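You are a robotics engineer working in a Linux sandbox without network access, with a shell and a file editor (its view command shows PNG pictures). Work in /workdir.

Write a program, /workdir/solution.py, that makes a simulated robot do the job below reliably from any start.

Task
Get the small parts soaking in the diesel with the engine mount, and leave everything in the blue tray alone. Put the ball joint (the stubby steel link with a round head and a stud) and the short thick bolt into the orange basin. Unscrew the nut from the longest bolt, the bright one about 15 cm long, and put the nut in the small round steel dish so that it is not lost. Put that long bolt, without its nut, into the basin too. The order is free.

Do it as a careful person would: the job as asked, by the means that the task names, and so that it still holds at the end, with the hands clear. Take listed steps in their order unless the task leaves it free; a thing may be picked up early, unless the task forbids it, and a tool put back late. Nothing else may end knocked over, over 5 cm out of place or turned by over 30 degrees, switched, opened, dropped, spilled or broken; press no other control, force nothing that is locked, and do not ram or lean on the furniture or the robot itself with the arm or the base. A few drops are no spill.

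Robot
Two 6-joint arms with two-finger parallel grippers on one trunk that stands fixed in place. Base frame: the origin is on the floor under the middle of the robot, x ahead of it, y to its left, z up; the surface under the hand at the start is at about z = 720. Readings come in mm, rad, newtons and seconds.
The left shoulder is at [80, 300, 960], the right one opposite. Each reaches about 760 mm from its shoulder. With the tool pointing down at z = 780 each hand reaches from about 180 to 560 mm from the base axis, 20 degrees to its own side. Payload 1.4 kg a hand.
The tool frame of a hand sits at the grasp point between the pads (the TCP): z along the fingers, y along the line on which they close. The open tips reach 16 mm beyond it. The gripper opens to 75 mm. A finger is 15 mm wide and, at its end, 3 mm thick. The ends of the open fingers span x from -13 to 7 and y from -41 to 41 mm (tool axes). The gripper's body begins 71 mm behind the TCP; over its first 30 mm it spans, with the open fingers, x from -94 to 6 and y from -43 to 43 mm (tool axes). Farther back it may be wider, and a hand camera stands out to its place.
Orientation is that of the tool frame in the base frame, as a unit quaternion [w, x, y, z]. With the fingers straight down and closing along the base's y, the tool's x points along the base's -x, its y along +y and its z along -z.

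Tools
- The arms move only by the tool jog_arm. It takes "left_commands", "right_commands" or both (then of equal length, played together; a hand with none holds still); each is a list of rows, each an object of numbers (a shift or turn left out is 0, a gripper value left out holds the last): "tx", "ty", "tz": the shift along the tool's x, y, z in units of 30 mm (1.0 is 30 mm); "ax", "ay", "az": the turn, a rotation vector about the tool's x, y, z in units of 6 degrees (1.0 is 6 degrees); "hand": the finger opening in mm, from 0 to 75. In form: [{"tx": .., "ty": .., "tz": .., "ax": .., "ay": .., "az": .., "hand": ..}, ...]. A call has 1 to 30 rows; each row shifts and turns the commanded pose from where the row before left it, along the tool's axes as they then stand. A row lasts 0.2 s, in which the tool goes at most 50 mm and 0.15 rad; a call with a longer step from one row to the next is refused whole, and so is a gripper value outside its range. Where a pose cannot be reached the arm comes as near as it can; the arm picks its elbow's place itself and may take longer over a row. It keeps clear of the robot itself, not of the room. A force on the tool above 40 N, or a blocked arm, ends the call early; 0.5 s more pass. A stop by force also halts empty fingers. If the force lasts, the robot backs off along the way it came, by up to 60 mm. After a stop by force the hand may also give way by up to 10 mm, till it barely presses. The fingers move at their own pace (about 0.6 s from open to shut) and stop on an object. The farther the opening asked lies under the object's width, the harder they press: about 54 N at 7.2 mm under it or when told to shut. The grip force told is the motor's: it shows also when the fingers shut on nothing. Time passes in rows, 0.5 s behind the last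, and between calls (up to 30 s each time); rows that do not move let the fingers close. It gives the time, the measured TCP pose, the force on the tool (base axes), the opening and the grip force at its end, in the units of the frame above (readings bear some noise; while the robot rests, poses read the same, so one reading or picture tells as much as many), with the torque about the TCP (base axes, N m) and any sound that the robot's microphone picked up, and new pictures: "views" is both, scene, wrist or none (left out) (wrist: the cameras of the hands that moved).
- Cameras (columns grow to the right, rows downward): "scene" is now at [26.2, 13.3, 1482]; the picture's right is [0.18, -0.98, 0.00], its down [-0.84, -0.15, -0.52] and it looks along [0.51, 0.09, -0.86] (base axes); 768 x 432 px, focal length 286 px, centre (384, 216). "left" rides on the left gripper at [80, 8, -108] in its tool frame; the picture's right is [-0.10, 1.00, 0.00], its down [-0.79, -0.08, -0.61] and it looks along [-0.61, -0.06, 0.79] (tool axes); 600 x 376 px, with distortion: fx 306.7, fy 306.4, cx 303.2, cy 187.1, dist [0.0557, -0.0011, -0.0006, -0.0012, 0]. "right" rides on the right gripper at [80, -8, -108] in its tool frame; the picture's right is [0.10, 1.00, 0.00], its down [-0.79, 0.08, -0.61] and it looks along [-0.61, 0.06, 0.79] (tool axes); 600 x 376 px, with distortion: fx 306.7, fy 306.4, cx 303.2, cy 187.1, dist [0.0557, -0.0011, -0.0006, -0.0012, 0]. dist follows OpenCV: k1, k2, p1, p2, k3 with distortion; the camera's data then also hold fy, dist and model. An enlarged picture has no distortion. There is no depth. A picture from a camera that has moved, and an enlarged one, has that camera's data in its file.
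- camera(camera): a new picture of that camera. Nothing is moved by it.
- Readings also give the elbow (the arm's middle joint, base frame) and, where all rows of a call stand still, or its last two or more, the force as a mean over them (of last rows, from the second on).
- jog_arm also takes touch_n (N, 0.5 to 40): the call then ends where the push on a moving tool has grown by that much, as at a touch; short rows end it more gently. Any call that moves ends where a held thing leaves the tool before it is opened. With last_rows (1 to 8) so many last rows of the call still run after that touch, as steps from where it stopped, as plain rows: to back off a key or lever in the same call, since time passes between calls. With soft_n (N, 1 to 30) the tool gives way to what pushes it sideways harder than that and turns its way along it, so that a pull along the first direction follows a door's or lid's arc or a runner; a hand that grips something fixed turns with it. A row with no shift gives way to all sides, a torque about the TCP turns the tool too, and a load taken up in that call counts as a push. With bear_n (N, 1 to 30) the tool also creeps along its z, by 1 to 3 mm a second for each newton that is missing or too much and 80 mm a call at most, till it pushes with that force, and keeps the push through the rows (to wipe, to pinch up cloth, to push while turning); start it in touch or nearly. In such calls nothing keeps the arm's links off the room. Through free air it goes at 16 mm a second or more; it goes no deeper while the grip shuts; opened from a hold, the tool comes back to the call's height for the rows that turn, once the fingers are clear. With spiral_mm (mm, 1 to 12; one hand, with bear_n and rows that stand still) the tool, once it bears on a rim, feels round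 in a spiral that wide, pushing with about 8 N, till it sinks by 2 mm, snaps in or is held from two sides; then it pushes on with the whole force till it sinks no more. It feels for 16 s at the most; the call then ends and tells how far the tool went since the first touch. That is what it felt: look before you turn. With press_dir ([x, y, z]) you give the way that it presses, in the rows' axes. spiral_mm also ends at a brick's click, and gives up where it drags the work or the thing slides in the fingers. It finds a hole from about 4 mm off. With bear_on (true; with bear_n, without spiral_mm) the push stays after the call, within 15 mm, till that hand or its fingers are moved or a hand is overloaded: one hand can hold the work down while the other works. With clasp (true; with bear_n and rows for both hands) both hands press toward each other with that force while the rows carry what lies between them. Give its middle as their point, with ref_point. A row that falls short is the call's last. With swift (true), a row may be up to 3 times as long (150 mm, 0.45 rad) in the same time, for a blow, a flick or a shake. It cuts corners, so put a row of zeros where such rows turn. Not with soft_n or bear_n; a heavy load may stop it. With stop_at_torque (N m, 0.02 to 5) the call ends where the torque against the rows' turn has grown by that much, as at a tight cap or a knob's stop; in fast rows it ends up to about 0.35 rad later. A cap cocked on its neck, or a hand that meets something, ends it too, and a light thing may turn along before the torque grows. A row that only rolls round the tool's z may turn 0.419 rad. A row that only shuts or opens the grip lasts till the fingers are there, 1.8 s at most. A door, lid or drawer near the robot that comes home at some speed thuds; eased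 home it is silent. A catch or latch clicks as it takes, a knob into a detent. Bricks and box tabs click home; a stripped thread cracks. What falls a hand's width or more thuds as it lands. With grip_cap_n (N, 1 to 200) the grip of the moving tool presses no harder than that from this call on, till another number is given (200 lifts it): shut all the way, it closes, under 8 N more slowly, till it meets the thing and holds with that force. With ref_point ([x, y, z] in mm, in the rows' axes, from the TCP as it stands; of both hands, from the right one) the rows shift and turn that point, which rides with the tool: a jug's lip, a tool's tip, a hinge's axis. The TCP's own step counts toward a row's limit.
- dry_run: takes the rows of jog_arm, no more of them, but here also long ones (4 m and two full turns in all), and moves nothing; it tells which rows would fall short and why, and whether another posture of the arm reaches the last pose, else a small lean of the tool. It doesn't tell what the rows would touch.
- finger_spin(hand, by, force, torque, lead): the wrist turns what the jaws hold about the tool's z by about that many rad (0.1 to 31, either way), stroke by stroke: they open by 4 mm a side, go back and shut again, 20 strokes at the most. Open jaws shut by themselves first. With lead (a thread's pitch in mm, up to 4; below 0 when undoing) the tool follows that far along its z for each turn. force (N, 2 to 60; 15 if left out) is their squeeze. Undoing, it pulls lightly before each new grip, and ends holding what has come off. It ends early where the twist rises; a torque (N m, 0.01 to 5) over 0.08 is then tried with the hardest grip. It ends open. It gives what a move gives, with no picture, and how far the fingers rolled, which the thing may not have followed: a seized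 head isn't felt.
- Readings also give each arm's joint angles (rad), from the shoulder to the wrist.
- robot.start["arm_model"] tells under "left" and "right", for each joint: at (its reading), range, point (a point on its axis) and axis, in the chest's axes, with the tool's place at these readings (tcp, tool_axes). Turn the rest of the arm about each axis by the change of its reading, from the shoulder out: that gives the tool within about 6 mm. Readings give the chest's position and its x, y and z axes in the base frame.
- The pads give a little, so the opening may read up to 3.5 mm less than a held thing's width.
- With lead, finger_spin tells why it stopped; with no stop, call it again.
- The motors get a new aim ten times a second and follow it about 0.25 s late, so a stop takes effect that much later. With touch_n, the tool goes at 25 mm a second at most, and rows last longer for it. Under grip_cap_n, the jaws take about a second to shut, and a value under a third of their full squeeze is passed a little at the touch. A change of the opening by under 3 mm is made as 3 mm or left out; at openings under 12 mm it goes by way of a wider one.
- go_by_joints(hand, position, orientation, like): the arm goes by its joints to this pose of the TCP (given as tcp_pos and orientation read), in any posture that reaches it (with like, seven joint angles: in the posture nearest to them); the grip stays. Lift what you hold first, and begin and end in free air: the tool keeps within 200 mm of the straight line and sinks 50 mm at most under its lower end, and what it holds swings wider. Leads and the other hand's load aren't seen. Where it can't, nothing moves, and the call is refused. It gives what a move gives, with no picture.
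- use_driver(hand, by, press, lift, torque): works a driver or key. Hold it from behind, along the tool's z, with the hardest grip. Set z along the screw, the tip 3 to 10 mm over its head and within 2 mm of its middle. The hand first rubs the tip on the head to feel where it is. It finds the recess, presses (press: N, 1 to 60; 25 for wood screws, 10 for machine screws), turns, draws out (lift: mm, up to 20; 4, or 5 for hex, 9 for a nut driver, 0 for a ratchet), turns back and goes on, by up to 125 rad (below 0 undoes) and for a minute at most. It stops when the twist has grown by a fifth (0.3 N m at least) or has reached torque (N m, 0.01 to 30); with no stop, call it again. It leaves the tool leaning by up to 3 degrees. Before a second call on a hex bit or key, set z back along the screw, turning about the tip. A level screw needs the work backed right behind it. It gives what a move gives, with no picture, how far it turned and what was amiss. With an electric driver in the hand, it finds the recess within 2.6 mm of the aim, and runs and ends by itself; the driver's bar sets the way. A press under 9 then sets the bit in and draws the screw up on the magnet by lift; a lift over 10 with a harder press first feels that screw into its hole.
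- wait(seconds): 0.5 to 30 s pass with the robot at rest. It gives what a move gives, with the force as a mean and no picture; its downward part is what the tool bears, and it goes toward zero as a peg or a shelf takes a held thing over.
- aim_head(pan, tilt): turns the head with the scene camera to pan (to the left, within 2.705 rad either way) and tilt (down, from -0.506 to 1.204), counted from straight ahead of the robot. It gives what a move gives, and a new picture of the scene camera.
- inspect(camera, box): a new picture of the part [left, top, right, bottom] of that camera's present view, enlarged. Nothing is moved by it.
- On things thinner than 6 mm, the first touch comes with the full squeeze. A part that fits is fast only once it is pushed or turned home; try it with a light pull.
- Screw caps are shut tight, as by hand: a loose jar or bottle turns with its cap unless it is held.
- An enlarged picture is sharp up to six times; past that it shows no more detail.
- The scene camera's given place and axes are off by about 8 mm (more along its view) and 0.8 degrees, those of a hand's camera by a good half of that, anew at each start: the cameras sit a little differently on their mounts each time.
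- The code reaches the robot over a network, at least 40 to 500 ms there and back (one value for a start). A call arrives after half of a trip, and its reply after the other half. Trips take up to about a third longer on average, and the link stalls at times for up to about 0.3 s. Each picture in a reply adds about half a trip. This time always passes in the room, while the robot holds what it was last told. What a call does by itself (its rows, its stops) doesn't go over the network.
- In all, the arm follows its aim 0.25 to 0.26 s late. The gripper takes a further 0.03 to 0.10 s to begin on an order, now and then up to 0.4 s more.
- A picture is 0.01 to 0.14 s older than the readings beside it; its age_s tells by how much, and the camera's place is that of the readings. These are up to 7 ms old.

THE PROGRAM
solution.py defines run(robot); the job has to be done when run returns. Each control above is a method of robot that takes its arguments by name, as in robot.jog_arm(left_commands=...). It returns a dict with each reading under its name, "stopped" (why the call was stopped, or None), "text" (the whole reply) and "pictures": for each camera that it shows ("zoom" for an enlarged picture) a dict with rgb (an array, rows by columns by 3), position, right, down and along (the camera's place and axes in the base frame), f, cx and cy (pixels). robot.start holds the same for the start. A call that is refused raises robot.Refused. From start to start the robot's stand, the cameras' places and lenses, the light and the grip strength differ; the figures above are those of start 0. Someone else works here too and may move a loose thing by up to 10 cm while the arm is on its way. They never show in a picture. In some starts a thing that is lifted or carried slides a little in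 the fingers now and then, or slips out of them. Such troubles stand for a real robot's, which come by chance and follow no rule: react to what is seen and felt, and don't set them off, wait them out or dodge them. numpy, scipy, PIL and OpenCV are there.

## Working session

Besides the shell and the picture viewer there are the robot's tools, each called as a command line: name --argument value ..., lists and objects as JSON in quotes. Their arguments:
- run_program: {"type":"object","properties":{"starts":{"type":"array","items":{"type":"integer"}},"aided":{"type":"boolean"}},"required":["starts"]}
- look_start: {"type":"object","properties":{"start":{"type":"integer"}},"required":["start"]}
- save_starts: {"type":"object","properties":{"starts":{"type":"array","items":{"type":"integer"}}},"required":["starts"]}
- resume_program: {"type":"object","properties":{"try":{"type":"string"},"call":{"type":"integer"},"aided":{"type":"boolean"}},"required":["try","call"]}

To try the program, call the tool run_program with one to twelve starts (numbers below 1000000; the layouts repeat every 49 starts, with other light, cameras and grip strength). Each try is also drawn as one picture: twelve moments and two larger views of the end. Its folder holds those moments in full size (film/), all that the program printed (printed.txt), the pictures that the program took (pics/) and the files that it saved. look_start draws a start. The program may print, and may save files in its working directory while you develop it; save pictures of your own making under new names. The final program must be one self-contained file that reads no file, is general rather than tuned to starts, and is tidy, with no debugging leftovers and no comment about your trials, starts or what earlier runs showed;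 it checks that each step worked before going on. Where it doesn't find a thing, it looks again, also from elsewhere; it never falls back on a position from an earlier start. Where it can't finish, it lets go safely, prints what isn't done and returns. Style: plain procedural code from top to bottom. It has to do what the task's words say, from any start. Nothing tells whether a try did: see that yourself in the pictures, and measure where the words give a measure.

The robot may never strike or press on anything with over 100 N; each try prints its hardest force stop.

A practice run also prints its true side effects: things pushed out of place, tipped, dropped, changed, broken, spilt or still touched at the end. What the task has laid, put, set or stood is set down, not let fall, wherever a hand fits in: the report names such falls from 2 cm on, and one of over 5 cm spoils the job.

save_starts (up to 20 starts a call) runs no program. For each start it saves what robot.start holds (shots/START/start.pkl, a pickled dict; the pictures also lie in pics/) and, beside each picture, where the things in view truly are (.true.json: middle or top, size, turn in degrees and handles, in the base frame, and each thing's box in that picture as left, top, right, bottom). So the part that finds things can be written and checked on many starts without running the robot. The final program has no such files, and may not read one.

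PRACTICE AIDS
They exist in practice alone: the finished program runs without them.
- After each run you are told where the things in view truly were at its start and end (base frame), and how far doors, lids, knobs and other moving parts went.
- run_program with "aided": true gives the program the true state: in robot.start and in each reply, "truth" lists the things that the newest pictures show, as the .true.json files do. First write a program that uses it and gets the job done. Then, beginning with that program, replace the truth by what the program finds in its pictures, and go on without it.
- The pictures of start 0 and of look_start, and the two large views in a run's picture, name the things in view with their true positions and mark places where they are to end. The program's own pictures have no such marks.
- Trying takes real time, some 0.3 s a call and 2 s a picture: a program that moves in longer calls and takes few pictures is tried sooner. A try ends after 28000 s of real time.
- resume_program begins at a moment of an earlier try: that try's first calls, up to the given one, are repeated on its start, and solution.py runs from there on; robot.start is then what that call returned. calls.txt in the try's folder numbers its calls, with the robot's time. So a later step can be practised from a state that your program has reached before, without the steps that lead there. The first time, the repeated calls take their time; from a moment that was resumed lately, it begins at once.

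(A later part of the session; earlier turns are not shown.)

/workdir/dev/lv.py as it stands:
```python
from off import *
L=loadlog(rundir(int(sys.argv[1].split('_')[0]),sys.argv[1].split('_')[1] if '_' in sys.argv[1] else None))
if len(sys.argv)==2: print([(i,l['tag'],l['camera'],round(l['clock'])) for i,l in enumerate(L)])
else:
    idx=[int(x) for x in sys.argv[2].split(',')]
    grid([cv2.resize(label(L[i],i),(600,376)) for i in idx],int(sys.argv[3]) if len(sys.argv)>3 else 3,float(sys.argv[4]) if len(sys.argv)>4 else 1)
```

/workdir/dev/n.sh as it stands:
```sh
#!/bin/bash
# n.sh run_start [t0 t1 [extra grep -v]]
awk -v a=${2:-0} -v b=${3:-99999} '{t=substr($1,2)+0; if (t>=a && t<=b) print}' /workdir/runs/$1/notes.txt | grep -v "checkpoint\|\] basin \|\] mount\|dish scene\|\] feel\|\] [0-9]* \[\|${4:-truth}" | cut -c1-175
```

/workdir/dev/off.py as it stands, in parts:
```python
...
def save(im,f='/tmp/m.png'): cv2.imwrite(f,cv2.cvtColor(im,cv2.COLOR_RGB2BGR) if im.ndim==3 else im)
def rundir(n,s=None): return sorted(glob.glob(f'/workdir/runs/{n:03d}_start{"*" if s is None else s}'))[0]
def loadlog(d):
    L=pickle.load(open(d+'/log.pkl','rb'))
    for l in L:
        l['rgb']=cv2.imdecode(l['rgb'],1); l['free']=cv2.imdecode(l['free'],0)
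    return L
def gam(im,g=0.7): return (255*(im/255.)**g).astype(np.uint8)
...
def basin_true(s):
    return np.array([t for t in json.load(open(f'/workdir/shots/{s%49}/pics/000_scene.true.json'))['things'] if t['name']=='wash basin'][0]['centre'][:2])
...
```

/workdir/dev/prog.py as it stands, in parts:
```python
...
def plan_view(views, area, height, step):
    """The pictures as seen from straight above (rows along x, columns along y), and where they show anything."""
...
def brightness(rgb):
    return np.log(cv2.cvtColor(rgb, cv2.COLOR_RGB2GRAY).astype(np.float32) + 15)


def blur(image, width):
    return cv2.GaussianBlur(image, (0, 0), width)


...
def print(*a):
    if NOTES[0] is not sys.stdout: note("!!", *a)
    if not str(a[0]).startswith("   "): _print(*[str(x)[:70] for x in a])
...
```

```bash
cd /workdir/runs; /workdir/dev/n.sh 020_start3 200 5000 "truth \(longest\|bolt nut\)" | head -90
```

```text
[221] passed 8.4 [-0.1  -0.17 -3.65]
[223] unscrew at 32 [493. 239. 865.] [-0.24  0.24  0.94] 60
[626] off after 39
[628] release left nut gap 15 middle [720.  269.  741.8] axis [-0.64  0.03 -0.77] z [ 0.77 -0.04 -0.64] away [-0.77  0.04  0.64]
[647] dish left [722 267] 0.34
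[656] at release [-3.23 -0.2  -5.57]
[657]    truth steel parts dish [697.0, 273.0, 741.0] -89.0
[665] release right bare bolt gap 8.63 middle [668.92 -79.17 742.49] axis [-0.41  0.91 -0.03] z [ 0.6   0.24 -0.77] away [-0.6  -0.24  0.77]
[689] at release [-4.03 -1.43 -5.73]
[702] nut score 0.37 at [389. 198. 725.] yaw 30.0 roll 0 next 0.37
[702] dark in dish 0.79
[702] bare bolt score 0.42 at [643. 343. 727.] yaw 92.0 roll 0 next 0.38
[702] grasp left bare bolt -3.19 [ 0.34  0.01 -0.94]
[757] bare bolt score 0.36 at [647. 309. 727.] yaw 72.0 roll 0 next 0
[757] !! the bare bolt is not where it was
[769] grasp left bare bolt -3.19 [ 0.34  0.01 -0.94]
[782] bare bolt score 0.36 at [647. 308. 727.] yaw 73.33 roll 0 next 0
[792] at grasp [-3.33 -0.42 -6.37]
[792]    truth steel parts dish [713.0, 280.0, 745.0] -76.0
[794] gripped bare bolt 6.2 [-13.11   6.12 -10.21]
[794]    truth steel parts dish [710.0, 281.0, 744.0] -76.0
[795] handover 34.65 [497.24 269.1  855.  ] [0.71 0.71 0.  ] [ 0.41  0.41 -0.82]
[795]    truth steel parts dish [633.0, 359.0, 822.0] -30.0
[802]    truth steel parts dish [643.0, 360.0, 860.0] -30.0
[803]    truth steel parts dish [644.0, 360.0, 868.0] -29.0
[805]    truth steel parts dish [647.0, 360.0, 874.0] -29.0
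[807] !! there is no clear way for the right hand
[822] handover 34.65 [497.24 269.1  855.  ] [0.71 0.71 0.  ] [ 0.41  0.41 -0.82]
[829]    truth steel parts dish [647.0, 360.0, 874.0] -30.0
[831] !! there is no clear way for the right hand
[846] handover 34.65 [497.24 269.1  855.  ] [0.71 0.71 0.  ] [ 0.41  0.41 -0.82]
[850] !! there is no clear way for the right hand
[869] handover 34.65 [497.24 269.1  855.  ] [0.71 0.71 0.  ] [ 0.41  0.41 -0.82]
[872] !! there is no clear way for the right hand
[884] handover 34.65 [497.24 269.1  855.  ] [0.71 0.71 0.  ] [ 0.41  0.41 -0.82]
[888] !! there is no clear way for the right hand
[902] release left bare bolt gap 15 middle [493.   239.   729.05] axis [-0.71 -0.71 -0.03] z [ 0.02  0.02 -1.  ] away [-0.02 -0.02  1.  ]
[902]    truth steel parts dish [493.0, 320.0, 803.0] 61.0
[909]    truth steel parts dish [485.0, 317.0, 804.0] 62.0
[910]    truth steel parts dish [482.0, 316.0, 800.0] 62.0
[912]    truth steel parts dish [484.0, 316.0, 752.0] 65.0
[914]    truth steel parts dish [486.0, 316.0, 749.0] 68.0
[915]    truth steel parts dish [488.0, 316.0, 747.0] 70.0
[919]    truth steel parts dish [489.0, 315.0, 744.0] 71.0
[921]    truth steel parts dish [490.0, 315.0, 741.0] 71.0
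[924] at release [-9.82  0.6  -8.36]
[924]    truth steel parts dish [496.0, 302.0, 759.0] 69.0
[925]    truth steel parts dish [450.0, 334.0, 741.0] 51.0
[928]    truth steel parts dish [432.0, 391.0, 741.0] 84.0
[931] ball joint score 0.59 at [ 527. -304.  731.] yaw 183.33 roll 0 next 0.53
[931] grasp right ball joint 20.2 [ 0.21  0.01 -0.98]
[964] ball joint score 0.58 at [ 524. -302.  731.] yaw 190.0 roll 0 next 0
[975] at grasp [ 1.39  0.02 -1.66]
[976] gripped ball joint 17.4 [-0.43 -0.44 -1.7 ]
[976]    truth ball joint [504.0, -302.0, 736.0] -94.0
[978] release right ball joint gap 15 middle [ 655.77 -106.39  756.84] axis [-0.26  0.97 -0.  ] z [ 0.53 -0.07 -0.85] away [-0.53  0.07  0.85]
[978]    truth ball joint [605.0, -201.0, 937.0] -167.0
[996]    truth ball joint [616.0, -93.0, 836.0] -174.0
[1000]    truth ball joint [651.0, -95.0, 765.0] -175.0
[1003]    truth ball joint [658.0, -96.0, 769.0] -176.0
[1006]    truth ball joint [665.0, -97.0, 763.0] -176.0
[1008]    truth ball joint [670.0, -95.0, 761.0] -176.0
[1010] at release [-6.43 -2.13 -2.56]
[1010]    truth ball joint [679.0, -91.0, 734.0] -158.0
[1022] ball joint score 0.26 at [ 540. -367.  731.] yaw 266.67 roll 0 next 0.19
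[1022] new in basin 6004
[1022] short bolt score 0.87 at [ 439. -221.  727.] yaw 176.67 roll 0 next 0.5
[1022] grasp right short bolt 18.4 [ 0.41 -0.02 -0.91]
[1071] short bolt score 0.77 at [ 437. -222.  727.] yaw 180.0 roll 0 next 0
[1082] at grasp [-0.25 -0.4  -1.58]
[1082]    truth thick short bolt [439.0, -217.0, 727.0] -93.0
[1083] gripped short bolt 7.8 [-2.29 -0.69 -2.03]
[1083]    truth thick short bolt [439.0, -218.0, 739.0] -93.0
[1085] release right short bolt gap 13.97 middle [ 698.82 -136.96  739.83] axis [-0.25  0.93 -0.26] z [ 0.72 -0.4  -0.57] away [-0.4   0.23  0.89]
[1085]    truth thick short bolt [640.0, -123.0, 882.0] -152.0
[1102]    truth thick short bolt [662.0, -113.0, 817.0] -152.0
[1103]    truth ball joint [680.0, -93.0, 736.0] -159.0
[1103]    truth thick short bolt [697.0, -122.0, 758.0] -152.0
[1107]    truth thick short bolt [700.0, -122.0, 758.0] -152.0
[1112]    truth ball joint [684.0, -92.0, 739.0] -159.0
[1112]    truth thick short bolt [707.0, -120.0, 758.0] -152.0
[1113]    truth ball joint [686.0, -91.0, 740.0] -159.0
[1113]    truth thick short bolt [711.0, -119.0, 757.0] -152.0
[1115]    truth ball joint [683.0, -92.0, 734.0] -161.0
[1115]    truth thick short bolt [713.0, -119.0, 758.0] -153.0
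[1115] !!    STOPPED jog_arm stopped in row 3 (right hand): the arm was blocked; the commanded pose is now the measured one
[1117] !! the right hand was stopped: stopped in row 3 (right hand): the arm was blocked; the commanded pose is now the measured one
[1117]    truth thick short bolt [711.0, -120.0, 756.0] -153.0
[1119] release right short bolt gap 13.97 middle [ 698.82 -136.96  739.83] axis [-0.25  0.93 -0.26] z [ 0.72 -0.4  -0.57] away [-0.4   0.23  0.89]
[1119]    truth ball joint [670.0, -95.0, 734.0] -174.0
```

```bash
cd /workdir/runs; /workdir/dev/n.sh 020_start9 770 5000 "truth \(longest\|bolt nut\|ball\)" | head -48; echo;  /workdir/dev/n.sh 020_start11 920 1030 "truth \(longest\|bolt nut\|ball\)" | head -40; grep -h "truth thick" 020_start{5,8,13,10}/notes.txt | awk '$7=="727.0]"'
```

```text
[777] at release [-0.34 -1.3  -0.14]
[791] ball joint score 0.25 at [ 540. -365.  731.] yaw 266.67 roll 0 next 0.19
[791] new in basin 4073
[791] short bolt score 0.88 at [ 440. -220.  727.] yaw 176.67 roll 0 next 0.51
[791] grasp right short bolt 18.4 [ 0.41 -0.02 -0.91]
[835]    truth thick short bolt [483.0, -158.0, 727.0] -94.0
[840]    truth thick short bolt [497.0, -139.0, 727.0] -94.0
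[843] short bolt score 0.37 at [ 488. -149.  727.] yaw 160.0 roll 0 next 0
[843] !! the short bolt is not where it was
[852] short bolt score 0.51 at [ 503. -163.  727.] yaw 270.0 roll 0 next 0.48
[852] grasp right short bolt -2.34 [ 0.33  0.74 -0.58]
[873] short bolt score 0.61 at [ 495. -153.  727.] yaw 293.33 roll 0 next 0
[873] !! the short bolt is not where it was
[884] grasp right short bolt -2.34 [ 0.33  0.74 -0.58]
[896] short bolt score 0.59 at [ 495. -153.  727.] yaw 293.33 roll 0 next 0
[905] at grasp [-0.17  3.87 -3.35]
[909] !! the right hand missed the short bolt
[918] grasp right short bolt -2.34 [ 0.33  0.74 -0.58]
[934] short bolt score 0.56 at [ 507. -189.  727.] yaw 266.67 roll 0 next 0
[946] at grasp [ 1.43  4.64 -3.02]
[949] !! the right hand missed the short bolt
[959] grasp right short bolt -2.34 [ 0.33  0.74 -0.58]
[976] short bolt score 0.56 at [ 506. -179.  727.] yaw 266.67 roll 0 next 0
[986] !!    STOPPED jog_arm stopped in row 2 (right hand): the force on the tool passed its limit at 40 N (the readings are from after the stop); the commanded pose is now the
[987] !! the right hand was stopped: stopped in row 2 (right hand): the force on the tool passed its limit at 40 N (the readings are from after the stop); the commanded pose i
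[996] grasp right short bolt -2.34 [ 0.33  0.74 -0.58]
[1010] short bolt score 0.59 at [ 496. -154.  727.] yaw 293.33 roll 0 next 0
[1017] at grasp [-0.19  3.66 -3.46]
[1021] !! the right hand missed the short bolt
[1030] !! Not done: short bolt
[1030] !! real 2558 cpu 218

[930]    truth thick short bolt [439.0, -233.0, 727.0] -90.0
[935] short bolt score 0.61 at [ 435. -232.  727.] yaw 176.67 roll 0 next 0
[935] !! the short bolt is not where it was
[942] short bolt score 0.8 at [ 439. -233.  727.] yaw 176.67 roll 0 next 0.52
[942] grasp right short bolt 10.28 [ 0.59  0.11 -0.8 ]
[964] short bolt score 0.58 at [ 433. -233.  727.] yaw 180.0 roll 0 next 0
[974] at grasp [ 6.05  0.88 -0.18]
[974]    truth thick short bolt [440.0, -237.0, 727.0] -96.0
[974] !!    STOPPED jog_arm stopped in row 1 (right hand): the force on the tool passed its limit at 40 N (the readings are from after the stop); the commanded pose is now the
[975] !! the right hand was stopped: stopped in row 1 (right hand): the force on the tool passed its limit at 40 N (the readings are from after the stop); the commanded pose i
[983] short bolt score 0.8 at [ 440. -237.  727.] yaw 170.0 roll 0 next 0.5
[983] grasp right short bolt 12.28 [ 0.6   0.04 -0.8 ]
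[1003] short bolt score 0.66 at [ 435. -237.  727.] yaw 176.67 roll 0 next 0
[1012] at grasp [ 2.96  0.93 -0.25]
[1012]    truth thick short bolt [442.0, -238.0, 727.0] -101.0
[1012] !!    STOPPED jog_arm stopped in row 1 (right hand): the force on the tool passed its limit at 40 N (the readings are from after the stop); the commanded pose is now th
[1013] !! the right hand was stopped: stopped in row 1 (right hand): the force on the tool passed its limit at 40 N (the readings are from after the stop); the commanded pose 
[1022] short bolt score 0.78 at [ 442. -238.  727.] yaw 166.67 roll 0 next 0.5
[1022] grasp right short bolt 12.2 [ 0.28  0.28 -0.92]
```

```bash
cd /workdir/runs; grep -n "^5[0-9][0-9] 9[67]" 020_start11/calls.txt | cut -d: -f2 | tr '\n' ';'; echo; for s in 5 8 13 10 11 9; do echo "-- $s"; /workdir/dev/n.sh 020_start$s 700 5000 "truth \(longest\|bolt nut\|ball\)" | grep -m7 "short bolt" | cut -c1-110| tail -5; done; python3 ../dev/lv.py 20_11 | tr '(' '\n' | grep "take\|work" | tail -22 | tr '\n' ' '
```

```text
500 970.2 s jog_arm;501 971.9 s jog_arm;502 972.8 s jog_arm;503 973.8 s jog_arm;504 974.7 s jog_arm;505 974.8 s camera;506 974.9 s camera;507 975.0 s camera;508 977.3 s jog_arm;
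-- 5
[1028]    truth thick short bolt [411.0, -273.0, 727.0] -94.0
[1032]    truth thick short bolt [426.0, -309.0, 727.0] -92.0
[1034] short bolt score 0.69 at [ 422. -306.  727.] yaw 173.33 roll 0 next 0
[1034] !! the short bolt is not where it was
[1043] short bolt score 0.81 at [ 427. -309.  727.] yaw 173.33 roll 0 next 0.54
-- 8
[966]    truth thick short bolt [381.0, -251.0, 727.0] -88.0
[972]    truth thick short bolt [383.0, -252.0, 727.0] -88.0
[973] short bolt score 0.47 at [ 376. -251.  727.] yaw 180.0 roll 0 next 0
[973] !! the short bolt is not where it was
[980] short bolt score 0.86 at [ 383. -252.  727.] yaw 176.67 roll 0 next 0.53
-- 13
[1009]    truth thick short bolt [404.0, -232.0, 727.0] -92.0
[1019] short bolt score 0.85 at [ 401. -229.  727.] yaw 170.0 roll 0 next 0
[1019] !! the short bolt is not where it was
[1027] short bolt score 0.89 at [ 404. -231.  727.] yaw 173.33 roll 0 next 0.56
[1027] grasp right short bolt 22.0 [ 0.  0. -1.]
-- 10
[1009] short bolt score 0.74 at [ 386. -270.  727.] yaw 180.0 roll 0 next 0
[1009]    truth thick short bolt [443.0, -304.0, 727.0] -88.0
[1018] !! the right hand missed the short bolt
[1025] short bolt score 0.81 at [ 444. -304.  727.] yaw 176.67 roll 0 next 0.51
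[1025] grasp right short bolt 14.91 [ 0.59 -0.03 -0.81]
-- 11
[930]    truth thick short bolt [439.0, -233.0, 727.0] -90.0
[935] short bolt score 0.61 at [ 435. -232.  727.] yaw 176.67 roll 0 next 0
[935] !! the short bolt is not where it was
[942] short bolt score 0.8 at [ 439. -233.  727.] yaw 176.67 roll 0 next 0.52
[942] grasp right short bolt 10.28 [ 0.59  0.11 -0.8 ]
-- 9
[835]    truth thick short bolt [483.0, -158.0, 727.0] -94.0
[840]    truth thick short bolt [497.0, -139.0, 727.0] -94.0
[843] short bolt score 0.37 at [ 488. -149.  727.] yaw 160.0 roll 0 next 0
[843] !! the short bolt is not where it was
[852] short bolt score 0.51 at [ 503. -163.  727.] yaw 270.0 roll 0 next 0.48
```

```bash
cd /workdir/runs; /workdir/dev/n.sh 020_start7 100 372 "truth \(bolt nut\|ball\)" | cut -c1-130 | head -50; for s in 0 2 3 5 6 7 8 9 10 11 12 13; do echo -n "$s: "; grep -c "feel" 020_start$s/notes.txt | tr '\n' ' '; grep "off after" 020_start$s/notes.txt | tr '\n' ' '; grep "at release" 020_start$s/notes.txt | cut -d' ' -f4- | tr '\n' ' '; echo; done
```

```text
[130] long bolt score 0.83 at [428.  270.  728.5] yaw 180.0 roll 0 next 0.78
[130] grasp left long bolt 20.2 [ 0.21  0.   -0.98]
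[178] long bolt score 0.72 at [429.  269.  728.5] yaw 180.0 roll 0 next 0
[186] at grasp [ 1.05 -0.37 -0.59]
[188] gripped long bolt 8.3 [-0.08 -0.28 -1.24]
[188]    truth longest bolt [426.0, 270.0, 738.0] -90.0
[189] handover 35 [446.24 320.1  830.  ] [0.71 0.71 0.  ] [ 0.15 -0.15 -0.98]
[189]    truth longest bolt [466.0, 340.0, 728.0] 80.0
[189] !!    STOPPED jog_arm stopped in row 9 (left hand): the held thing left the tool; the commanded pose is now the measured one
[194] !! the left hand was stopped: stopped in row 9 (left hand): the held thing left the tool; the commanded pose is now the meas
[198] !! the long bolt has slipped from the left hand
[204] long bolt score 0.76 at [467.  340.  728.5] yaw 172.0 roll 0 next 0.69
[204] grasp left long bolt 22.0 [ 0.  0. -1.]
[247] long bolt score 0.7 at [471.  339.  728.5] yaw 170.67 roll 0 next 0
[261] at grasp [-0.39 -0.   -0.31]
[262] gripped long bolt 8.3 [ 1.2   0.8  -0.29]
[262]    truth longest bolt [470.0, 339.0, 742.0] 81.0
[264] handover 35 [446.24 320.1  830.  ] [0.71 0.71 0.  ] [ 0.  0. -1.]
[264]    truth longest bolt [501.0, 381.0, 728.0] 75.0
[264] !!    STOPPED jog_arm stopped in row 9 (left hand): the held thing left the tool; the commanded pose is now the measured one
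[270] !! the left hand was stopped: stopped in row 9 (left hand): the held thing left the tool; the commanded pose is now the meas
[273] !! the long bolt has slipped from the left hand
[279] long bolt score 0.69 at [502.  381.  728.5] yaw 166.67 roll 0 next 0.59
[279] grasp left long bolt 18.4 [ 0.4  -0.09 -0.91]
[320] long bolt score 0.67 at [505.  379.  728.5] yaw 165.33 roll 0 next 0
[329] at grasp [ 1.01  0.51 -0.72]
[331] gripped long bolt 8.3 [-1.97  0.45 -1.04]
[331]    truth longest bolt [496.0, 380.0, 733.0] 77.0
[333] handover 35 [446.24 320.1  830.  ] [0.71 0.71 0.  ] [ 0.29 -0.29 -0.91]
[333]    truth longest bolt [517.0, 405.0, 825.0] 45.0
[339]    truth longest bolt [515.0, 407.0, 825.0] 45.0
[340]    truth longest bolt [518.0, 407.0, 828.0] 45.0
[343] travel right 45 43 top 1146.6
[361]    truth longest bolt [442.0, 335.0, 825.0] 46.0
[364]    truth longest bolt [440.0, 333.0, 827.0] 45.0
[369] passed 8.3 [-1.05 -0.23  2.02]
[369]    truth longest bolt [441.0, 333.0, 824.0] 45.0
[371] unscrew at 32 [442. 290. 865.] [-0.12  0.12  0.98] 45
0: 5 [543] off after 39 [ -7.91   0.54 -11.83] [-0.39  0.61 -0.68] [-1.98 -0.25 -2.48] [-1.79 -1.19 -2.54] 
2: 5 [575] off after 39 [ -2.53   0.3  -10.84] [-0.47  0.01 -1.73] [-3.78 -2.11 -6.96] [ 2.06 -0.28 -0.7 ] 
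3: 6 [626] off after 39 [-3.23 -0.2  -5.57] [-4.03 -1.43 -5.73] [-9.82  0.6  -8.36] [-6.43 -2.13 -2.56] [0.1  0.85 0.29] 
5: 5 [590] off after 39 [ -4.55   0.18 -11.2 ] [-0.22  0.15 -0.02] [1.31 0.43 0.49] [-1.6  -0.92 -2.82] 
6: 5 [600] off after 39 [-3.66  0.36 -9.54] [3.44 1.38 0.68] [-1.5  -0.01 -2.32] [-7.55 -4.31 -7.81] 
7: 4 [774] off after 39 [ -4.86   0.23 -10.1 ] [-1.   -0.29 -3.84] 
8: 5 [574] off after 39 [-5.97  0.24 -9.63] [ 0.86  0.28 -2.8 ] [ 3.4   1.01 -1.59] [-0.56  0.51  0.14] 
9: 5 [583] off after 39 [-4.39  0.35 -5.95] [-2.17 -1.67  0.31] [-0.34 -1.3  -0.14] 
10: 5 [568] off after 39 [ -7.42   1.26 -10.48] [-3.27 -1.86 -1.11] [ 0.17 -0.51 -0.73] [ 0.61 -0.35 -0.49] 
11: 5 [545] off after 39 [ -6.75   0.76 -10.16] [-2.03  0.69 -1.73] [-0.6  -0.08 -1.39] [ 2.99 -0.33  0.12] 
12: 5 [557] off after 39 [ -6.11  -0.23 -10.59] [ 0.77 -1.06 -1.48] [-1.87 -0.09 -2.98] [ 0.22  0.24 -0.74] 
13: 5 [558] off after 39 [-4.16  0.56 -9.23] [0.37 0.85 0.44] [-0.45 -0.98 -1.78] [0.06 0.11 0.34] 
```

```bash
cd /workdir/dev; cat > t6.py <<'E'
from off import *
A=np.array([200,560,-450,450])
for s in (0,2,3,5,8,9,10,13):
    d=rundir(20,s); L=loadlog(d); i=[k for k,l in enumerate(L) if l['tag']=='survey'][6]
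    im,seen=plan_view(L[i:i+6],A,720,1); light=brightness(im)
    g=np.gradient(blur(light,1.0),axis=0); ok=cv2.erode(seen.astype(np.uint8),np.ones((7,7)))>0
    m=np.array([np.median(r[o]) if o.sum()>400 else 0 for r,o in zip(g,ok)])
    pk=[(int(A[0]+k-(basin_true(s)[0]-292)),round(float(m[k]),3)) for k in range(2,len(m)-2) if abs(m[k])>0.012 and abs(m[k])==abs(m[k-2:k+3]).max()]
    print(s,pk)
    if s==9: 
        j=[k for k,l in enumerate(L) if l['tag']=='survey'][::6]
        B=np.array([330,620,-330,-40]); save(np.hstack([gam(plan_view(L[k:k+6],B,727,0.5)[0])[::-1,::-1] for k in (j[1],j[-1])]))
E
python3 t6.py
```

```text
0 [(-13, -0.167), (-7, -0.025), (1, 0.25), (246, -0.013)]
2 [(-13, -0.167), (-7, -0.026), (1, 0.234)]
3 [(-18, -0.156), (-10, -0.014), (-7, 0.015), (2, 0.217), (142, -0.017)]
5 [(-15, -0.184), (-9, -0.018), (1, 0.228), (124, -0.012), (192, -0.013)
8 [(-13, -0.179), (-7, -0.026), (1, 0.247)]
9 [(-19, -0.16), (-11, -0.016), (-7, 0.015), (2, 0.222), (124, -0.013), 
10 [(-16, -0.184), (-9, -0.019), (2, 0.233), (124, -0.013), (196, -0.015)
13 [(-16, -0.181), (-9, -0.014), (2, 0.234), (124, -0.012)]
```

View /tmp/m.png

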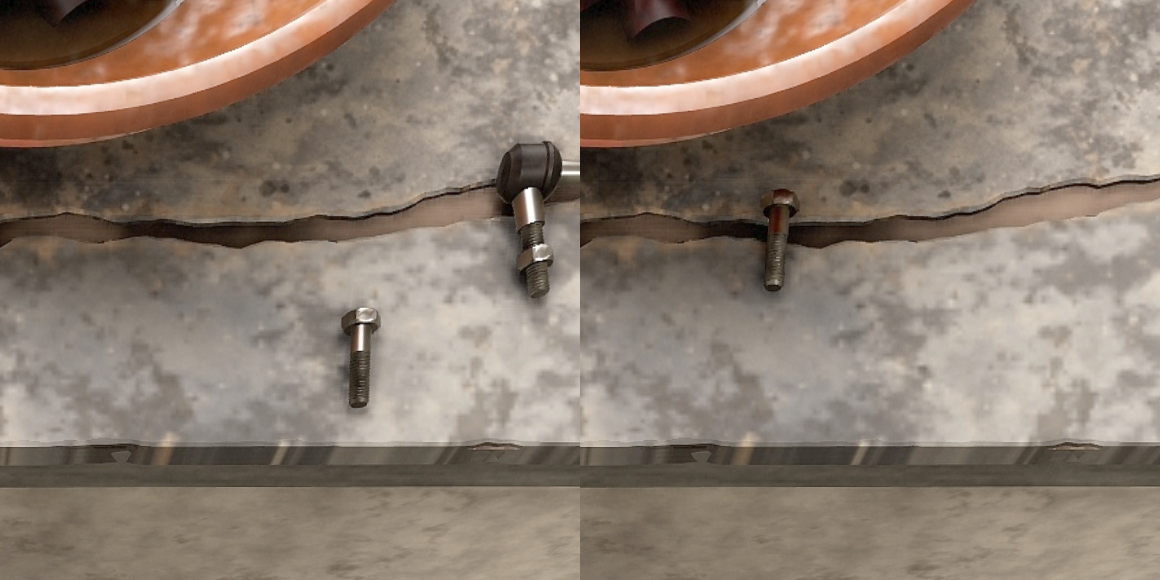

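```bash
cd /workdir; ls; ls src dev runs | head -150; wc -l src/*.py
```

```text
__pycache__
dev
pics
runs
shots
solution.py
src
start0
dev:
a1.py
a2.py
a3.py
a4.py
a5.py
a6.py
a7.py
a8.py
a9.py
build.sh
d2.py
d3.py
det.py
e1.py
e2.py
e3.py
ed.py
fake.py
full.py
hooks.py
lib0.py
lv.py
mont.py
n.sh
off.py
p1.py
p2.py
p3.py
prog.py
reg.py
show.py
t1.py
t2.py
t3.py
t4.py
t5.py
t6.py
t7.py
tab.py
tips.py
truemap.pkl
vis.py

runs:
004_start0
005_start1
006_start11
006_start5
007_start2
007_start3
008_start3
009_start0
009_start1
009_start3
010_start1
011_start1
012_start3
013_start1
014_start1
015_start1
016_start1
017_start1
018_start0
018_start1
019_start0
019_start1
019_start3
019_start4
020_start0
020_start10
020_start11
020_start12
020_start13
020_start2
020_start3
020_start5
020_start6
020_start7
020_start8
020_start9

src:
10_head.py
20_arm.py
30_cam.py
40_find.py
50_handle.py
60_nut.py
80_begin.py
  138 src/10_head.py
  277 src/20_arm.py
  222 src/30_cam.py
  222 src/40_find.py
  126 src/50_handle.py
  138 src/60_nut.py
  123 src/80_begin.py
 1246 total
```

```bash
cd /workdir; cat src/10_head.py src/20_arm.py
```

```text
"""Puts the ball joint, the short bolt and the long bolt in the basin, and the long bolt's nut in the dish.

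Lengths are in mm.  A pose is a 4 x 4 matrix in the base frame.
"""
from collections import Counter
from itertools import product

import cv2
import numpy as np
from scipy.ndimage import map_coordinates
from scipy.optimize import least_squares
from scipy.spatial.transform import Rotation

BENCH = 720.0
BENCH_AREA = np.array([250, 750, -560, 560])
HANDS = ("left", "right")
SIDE = {"left": 1, "right": -1}
OTHER = {"left": "right", "right": "left"}
DOWN = np.diag([-1.0, 1.0, -1.0])
UP = np.array([0.0, 0.0, 1.0])
POSE_SCALE = np.array([1, 1, 1, 0.005, 0.005, 0.005])

# The gripper in its tool frame; a finger's y counts outward from its pad.
TIP = 16.0
WRIST_SAG = 0.014
FINGERTIP = np.array([(6, 6.3, -4.3), (6, 2.8, 15.7), (6, 0, 15.7), (-4.6, 0, 15.7), (-14.7, 0.1, 5.7), (-28.7, 0.9, -10.3)])
FINGER_HULL = np.array([(7, -1, 17), (7, 4, 17), (-6, -1, 17), (9, 34, -71), (9, -1, -71), (-94, -1, -71)])
BODY_HULL = np.array([(x, y, -68) for x in (10, -94) for y in (-80, 80)])

# The vessels' walls as (radius, height over the bench), and the engine mount as blocks behind its front plate.
BASIN_WALL = [(85, 4), (98, 9), (120, 19), (140, 31), (180, 75), (215, 137)]
DISH_WALL = [(66, 3), (74, 42)]
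MOUNT_BLOCKS = np.array([[(0, -42, 0), (58, 42, 70)], [(0, -64, 55), (84, 64, 142)]], float)

# The parts as round pieces (from, to, radius, finish) in their own plane, x pointing to the threaded tip;
# the height of that plane when they lie on the bench; where along x they are gripped; their middle.
BOLT = [((-73, 0), (-66.5, 0), 9.3, "hex"), ((-66.5, 0), (45, 0), 5, "smooth"), ((45, 0), (73, 0), 5, "thread")]
HEXAGON = [(6.5 * np.cos(angle), 6.5 * np.sin(angle)) for angle in np.radians(range(0, 361, 60))]
PARTS = {
    "long bolt": {"pieces": BOLT + [((45, 0), (53.4, 0), 9.3, "hex")], "height": 8.5, "grips": (-45, -10, 25), "middle": (0, 0, 0)},
    "bare bolt": {"pieces": BOLT, "height": 7, "grips": (-45, -10, 25), "middle": (0, 0, 0)},
    "short bolt": {"pieces": [((-21, 0), (-14.5, 0), 9.3, "hex"), ((-14.5, 0), (-2, 0), 5, "smooth"),
                              ((-2, 0), (21, 0), 5, "thread")], "height": 7, "grips": (3,), "middle": (0, 0, 0)},
    "ball joint": {"pieces": [((0, -12), (0, -7), 11.5, "black"), ((0, -7), (0, 12), 13.5, "black"),
                              ((0, 12), (0, 16), 10, "black"), ((0, 16), (0, 32), 5.7, "smooth"),
                              ((0, 32), (0, 49), 4.5, "thread"), ((0, 37), (0, 45), 7.6, "hex"),
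                              ((10, 0), (27, 0), 6.5, "smooth"), ((27, 0), (58, 0), 5, "thread"),
                              ((37, 0), (45, 0), 8.7, "hex")], "height": 11, "grips": (40,), "middle": (18, 10, 0)},
    "nut": {"pieces": [((-3, 0), (3, 0), 3, "black"), *((a, b, 3.3, "hex") for a, b in zip(HEXAGON, HEXAGON[1:]))],
            "height": 5, "grips": (0,), "middle": (0, 0, 0)},
}
# A finish's grey, and the strength and relative width of its highlight.
FINISHES = {"smooth": (45, 140, 0.45), "thread": (45, 0, 1), "black": (25, 0, 1), "hex": (55, 105, 0.55)}
NUT_WIDTH, THREAD_PITCH = 17.0, 1.5

# The right tool in the long bolt's frame when it holds the bolt from the side, its camera towards the head.
SIDE_GRIP = np.array([[-1.0, 0, 0, -10], [0, 0, -1, 4], [0, -1, 0, 0], [0, 0, 0, 1]])

# Where the parts are to lie in the basin, in the mount's axes: in front of its plate, clear of the emery paper.
SOAKING_PLACES = {"bare bolt": (-19, 5), "ball joint": (-58, -12), "short bolt": (-36, -60)}

# Places on the free bench that both hands reach: x and y from the basin's middle, and the cost of choosing each.
WORK_PLACES = [(x, y, 0.03 * np.hypot(x + 213, y - 270)) for x in (-198, -168) for y in (290, 250, 330, 210)]

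# Views of the bench beside the basin: x and y from the basin's middle, z, and the tool's yaw, pitch and lean.
CALIBRATION_POSES = [(-240, 330, 820, 0, 0, 0), (-220, 330, 930, 0, 10, 0), (-190, 400, 860, -70, 0, 0),
                     (-190, 330, 880, 70, 0, 0), (-210, 420, 880, 0, -15, 25), (-210, 290, 900, 0, -15, -25),
                     (-225, -260, 870, -135, -28, -52)]

# What the program has read, measured and done so far; filled by run().
S = {}


class Setback(Exception):
    """A step did not work."""


# ---------------------------------------------------------------- geometry

def turn(vector):
    return cv2.Rodrigues(np.asarray(vector, float))[0]


def turn_of(matrix):
    return Rotation.from_matrix(matrix).as_rotvec()


def about(axis, degrees):
    return turn(np.eye(3)["xyz".index(axis)] * np.radians(degrees))


def frame(place=(0, 0, 0), axes=np.eye(3)):
    pose = np.eye(4)
    pose[:3, :3], pose[:3, 3] = axes, place
    return pose


def inverse(pose):
    return frame(-pose[:3, :3].T @ pose[:3, 3], pose[:3, :3].T)


def carry(pose, points):
    return np.asarray(points, float) @ pose[:3, :3].T + pose[:3, 3]


def shifted(pose, shift):
    return frame(pose[:3, 3] + shift, pose[:3, :3])


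def backed(pose, distance):
    return pose @ frame((0, 0, -distance))


def nudged(pose, change):
    """The pose shifted by change[:3] and turned about its own origin by change[3:]."""
    return frame(pose[:3, 3] + change[:3], turn(change[3:]) @ pose[:3, :3])


def change_between(a, b):
    return np.r_[b[:3, 3] - a[:3, 3], turn_of(b[:3, :3] @ a[:3, :3].T)]


def distance(a, b):
    return np.linalg.norm(a[:3, 3] - b[:3, 3])


def degrees_between(a, b):
    return np.degrees(np.linalg.norm(change_between(a, b)[3:]))


def unit(vectors):
    return vectors / np.linalg.norm(vectors, axis=-1, keepdims=True)


def heading(vector):
    return np.degrees(np.arctan2(vector[1], vector[0]))


# ---------------------------------------------------------------- arm model

def chain(hand, joints, errors=np.zeros(14)):
    """The tool's pose, the joints' axes and the joints' places.

    The errors are those of the joints' zeros, of the shoulder's place and lean, and the wrist's sag.
    """
    model = S["model"][hand]
    angles = joints + errors[:7] - model["at"]
    angles[4] += errors[13] * np.sin(joints[1] + joints[3] + joints[4])
    axes, places = np.zeros((7, 3)), np.zeros((7, 3))
    rotation, shift = turn(errors[10:13]), S["chest"] + errors[7:10]
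    for i in range(7):
        axes[i], places[i] = rotation @ model["axis"][i], rotation @ model["point"][i] + shift
        rotation = rotation @ turn(model["axis"][i] * angles[i])
        shift = places[i] - rotation @ model["point"][i]
    return frame(rotation @ model["tcp"] + shift, rotation @ model["tool_axes"].T), axes, places


def posture(hand, pose, seed=None, spare=0.1):
    """Joint angles that reach the pose with some travel to spare, or None."""
    model = S["model"][hand]
    if np.linalg.norm(carry(pose, (-44, 0, -165)) - S["chest"] - model["point"][1]) > 620:
        return None
    low, high = model["range"].T + np.outer([1, -1], spare * (np.arange(7) != 2))
    low[3] += 0.3 + 2 * spare
    joints = np.array([0, 0.6, 0, 1.6, 0.5, 1.57, 0]) if seed is None else seed
    for _ in range(25):
        tool, axes, places = chain(hand, joints, S["errors"][hand])
        miss = change_between(tool, pose) * [1, 1, 1, 200, 200, 200]
        if np.linalg.norm(miss) < 0.1:
            return joints
        rate = np.vstack([np.cross(axes, tool[:3, 3] - places).T, 200 * axes.T])
        step = rate.T @ np.linalg.solve(rate @ rate.T + 25 * np.eye(6), miss)
        joints, before = np.clip(joints + step * min(1, 0.5 / np.abs(step).max()), low, high), joints
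        if np.abs(joints - before).max() < 1e-5:
            break
    return None


def joints_of(hand):
    return np.array(S["reading"][hand + "_joint angles"])


def opening(hand):
    return S["reading"][hand + "_gripper_width"]


def read_pose(hand):
    w, x, y, z = S["reading"][hand + "_orientation"]
    return frame(S["reading"][hand + "_tcp_pos"], Rotation.from_quat([x, y, z, w]).as_matrix())


def correction(hand, joints, errors):
    """What takes the pose that the motors report to the pose that the hand really has."""
    return chain(hand, joints, errors)[0] @ inverse(chain(hand, joints)[0])


def hand_pose(hand):
    return correction(hand, joints_of(hand), S["errors"][hand]) @ read_pose(hand)


def held_pose(hand):
    return hand_pose(hand) @ S["in hand"][hand]


# ---------------------------------------------------------------- clearance

def strut(a, b, radius, end_radius=None):
    """Balls (x, y, z, radius) that fill a rod from a to b."""
    count = 2 + int(np.linalg.norm(np.subtract(b, a)) / max(radius, 12))
    return np.linspace([*a, radius], [*b, end_radius or radius], count)


def placed(pose, balls):
    return np.c_[carry(pose, balls[:, :3]), balls[:, 3]]


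def part_balls(name):
    return np.vstack([strut((*start, 0), (*end, 0), radius) for start, end, radius, _ in PARTS[name]["pieces"]])


def load_balls(hand):
    """What the hand holds, in its tool frame."""
    name = S["held"][hand]
    return placed(S["in hand"][hand], part_balls(name)) if name else np.zeros((0, 4))


def gripper_balls(hand, width):
    rods = [strut((-8, -28, -86), (-8, 28, -86), 17), strut((-80, -28, -86), (-80, 28, -86), 17),
            strut((-44, 0, -110), (-44, 0, -165), 36), strut((-15, 0, -120), (80, 0, -118), 10),
            [[88, 8 * SIDE[hand], -118, 22]]]
    for side in (1, -1):
        tip, root = side * (width / 2 + 2), side * (width / 2 + 16)
        rods += [strut((3, tip, 12), (-6, root, -62), 3.5, 14), strut((-3, tip, 12), (-72, root, -62), 3.5, 14),
                 strut((-6, root, -62), (-78, root, -62), 14), strut((-8, 28 * side, -86), (-80, 28 * side, -86), 17)]
    return np.vstack(rods)


def arm_balls(hand, joints, in_tool):
    """The forearm and the wrist in this posture, with balls that ride on the tool."""
    tool, _, places = chain(hand, joints, S["errors"][hand])
    wrist = carry(tool, (-44, 0, -165))
    return np.vstack([placed(tool, in_tool), strut(places[3], places[4], 45),
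                      strut(places[4], places[5], 40), strut(wrist, wrist + 1.5 * (places[5] - wrist), 36)])


def gap_to_bowl(balls, middle, profile):
    """Distances of balls from a wall of revolution, given as (radius, height) corners."""
    points = np.c_[np.linalg.norm(balls[:, :2] - middle, axis=1), balls[:, 2] - BENCH][:, None]
    start, along = np.array(profile[:-1], float), np.diff(profile, axis=0)
    part = np.clip(((points - start) * along).sum(2) / (along ** 2).sum(1), 0, 1)
    return np.linalg.norm(points - start - part[..., None] * along, axis=2).min(1) - balls[:, 3]


def gap_to_mount(balls):
    inside = carry(inverse(S["mount"]), balls[:, :3])
    gaps = [np.linalg.norm(np.maximum(np.maximum(low - inside, inside - high), 0), axis=1) for low, high in MOUNT_BLOCKS]
    return np.min(gaps, axis=0) - balls[:, 3]


def gap_between(some, others):
    return (np.linalg.norm(some[:, None, :3] - others[:, :3], axis=2) - some[:, 3:] - others[:, 3]).min()


def floor_under(points):
    """The height of the bench, or of a vessel's floor, under these points."""
    floor = np.zeros(len(points))
    for middle, profile in ((S["basin"], BASIN_WALL[:4]), (S["dish"], DISH_WALL[:1])):
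        floor += np.interp(np.linalg.norm(points[:, :2] - middle, axis=1), *zip(*profile), right=0)
    return BENCH + floor


def clearance(balls):
    """The least distance of the balls from the room; fingertips and parts may come down to the floor."""
    bulky = balls[balls[:, 3] >= 14]
    return min(gap_to_mount(balls).min(), gap_to_bowl(balls, S["dish"], DISH_WALL).min(),
               gap_to_bowl(balls, S["basin"], BASIN_WALL[3:]).min() - 5,
               (bulky[:, 2] - bulky[:, 3] - floor_under(bulky)).min() + 5)


def room_at(hand, pose, in_tool):
    """The arm's clearance with the tool at this pose; far below zero if it is out of reach."""
    joints = posture(hand, pose)
    return -1000 if joints is None else clearance(arm_balls(hand, joints, in_tool))


# ---------------------------------------------------------------- motion

def act(tool, **arguments):
    try:
        reply = getattr(S["robot"], tool)(**arguments)
    except S["robot"].Refused as refusal:
        raise Setback("%s was refused: %s" % (tool, refusal))
    if "left_tcp_pos" in reply:
        S["reading"] = reply
    return reply


def follow(hand, poses, pace, grip=None, swift=False):
    """Sets the grip, then leads the command through these poses, as the motors count them."""
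    rows, aim = [] if grip is None else [{"hand": float(grip)}], S["aim"][hand]
    for pose in poses:
        change = change_between(aim, pose)
        count = int(max(np.linalg.norm(change[:3]) / pace, np.linalg.norm(change[3:]) / (0.42 if swift else 0.13))) + 1
        for _ in range(count):
            step = np.r_[change[:3] @ aim[:3, :3] / 30, np.degrees(change[3:]) @ aim[:3, :3] / 6] / count
            rows.append(dict(zip(("tx", "ty", "tz", "ax", "ay", "az"), step.tolist())))
            aim = nudged(aim, change / count)
    rows.append({"tz": 0.0})
    for first in range(0, len(rows), 30):
        stopped = act("jog_arm", **{hand + "_commands": rows[first:first + 30]}, swift=swift)["stopped"]
        if stopped:
            S["aim"][hand] = read_pose(hand)
            raise Setback("the %s hand was stopped: %s" % (hand, stopped))
    astray = distance(read_pose(hand), aim) > 25 or degrees_between(read_pose(hand), aim) > 4
    S["aim"][hand] = read_pose(hand) if astray else aim


def as_read(hand, poses):
    """What the motors will report along this path of true poses."""
    joints, path = joints_of(hand), []
    for pose in poses:
        joints = posture(hand, pose, joints, spare=0.02)
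        if joints is None:
            raise Setback("the %s hand cannot reach a pose that it needs" % hand)
        path.append(inverse(correction(hand, joints, S["errors"][hand])) @ pose)
    return path


def settle(hand, pose, within, tries=4):
    """Takes up the lag of the soft joints, and keeps the allowance for the moves that follow."""
    wanted = as_read(hand, [pose])[0]
    for _ in range(tries):
        if distance(read_pose(hand), wanted) < within and degrees_between(read_pose(hand), wanted) < 1.2:
            break
        follow(hand, [nudged(S["aim"][hand], 0.85 * change_between(read_pose(hand), wanted))], 15)
    S["aim"][hand] = wanted


def line(hand, pose, pace=25, within=None, grip=None):
    follow(hand, as_read(hand, [pose]), pace, grip)
    if within:
        settle(hand, pose, within)


def set_grip(hand, width):
    follow(hand, [], 1, width)
    return opening(hand)


def sweep(start, end):
    return np.linspace(start, end, 2 + int(np.abs(end - start).max() / 0.07))[1:]


def detours(hand, joints):
    """Postures around this one, swung aside, raised or drawn in, with the tool's pitch kept as far as it can be."""
    low, high = S["model"][hand]["range"].T + np.outer([1, -1], 0.03 * (np.arange(7) != 2))
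    return [np.clip(joints + [swing, shoulder, 0, elbow, -shoulder - elbow, 0, 0], low, high)
            for swing, shoulder, elbow in product((0, 0.15, -0.15), (0, -0.12, -0.25, -0.45), (0, 0.2, -0.12, -0.25, -0.45))]


def plan_way(hand, start, end, margin):
    """The shortest way, as postures, that keeps the arm and its load clear by the margin (by less near its ends), or None."""
    in_tool, other_tool = (np.vstack([gripper_balls(h, opening(h)), load_balls(h)]) for h in (hand, OTHER[hand]))
    other_arm = arm_balls(OTHER[hand], joints_of(OTHER[hand]), other_tool)

    def room(joints):
        balls = arm_balls(hand, joints, in_tool)
        return min(clearance(balls), gap_between(balls, other_arm), (balls[:, 2] - balls[:, 3]).min() - BENCH + 15)

    def clear(way):
        for joints in [*way[2::5], *way]:
            tool = chain(hand, joints)[0]
            if room(joints) < min(margin, *[gap - 5 + margin / 150 * distance(at, tool) for gap, at in ends]):
                return False
        return True

    ends = [(room(joints), chain(hand, joints)[0]) for joints in (start, end)]
    if clear(sweep(start, end)):
        return sweep(start, end)
    outs, ins = ([(via, chain(hand, via)[0]) for via in detours(hand, joints) if clear(sweep(joints, via))]
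                 for joints in (start, end))
    lengths = [(distance(ends[0][1], a) + 0.5 * distance(a, b) + distance(b, ends[1][1]), first, second)
               for (first, a), (second, b) in product(outs, ins)]
    for _, first, second in sorted(lengths, key=lambda entry: entry[0]):
        if clear(sweep(first, second)):
            return np.vstack([sweep(start, first), sweep(first, second), sweep(second, end)])
    return None


def travel(hand, pose, within=None):
    """Swings the arm to the pose, well clear of everything."""
    end = posture(hand, pose, spare=0.03)
    if end is None:
        raise Setback("the %s hand cannot reach a pose that it needs" % hand)
    for margin in (45, 35, 25):
        way = plan_way(hand, joints_of(hand), end, margin)
        if way is not None:
            break
    else:
        raise Setback("there is no clear way for the %s hand" % hand)
    if margin < 45 or len(way) > 40: note("travel", hand, margin, len(way), "top", max(chain(hand, joints)[0][2, 3] for joints in way))
    follow(hand, [chain(hand, joints)[0] for joints in way], 45)
    if within:
        settle(hand, pose, within)


def parking_pose(hand):
    return frame((300, 520 * SIDE[hand], 960), about("z", 45 * SIDE[hand]) @ DOWN)


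def park(hand):
    if distance(hand_pose(hand), parking_pose(hand)) > 40:
        travel(hand, parking_pose(hand))
```

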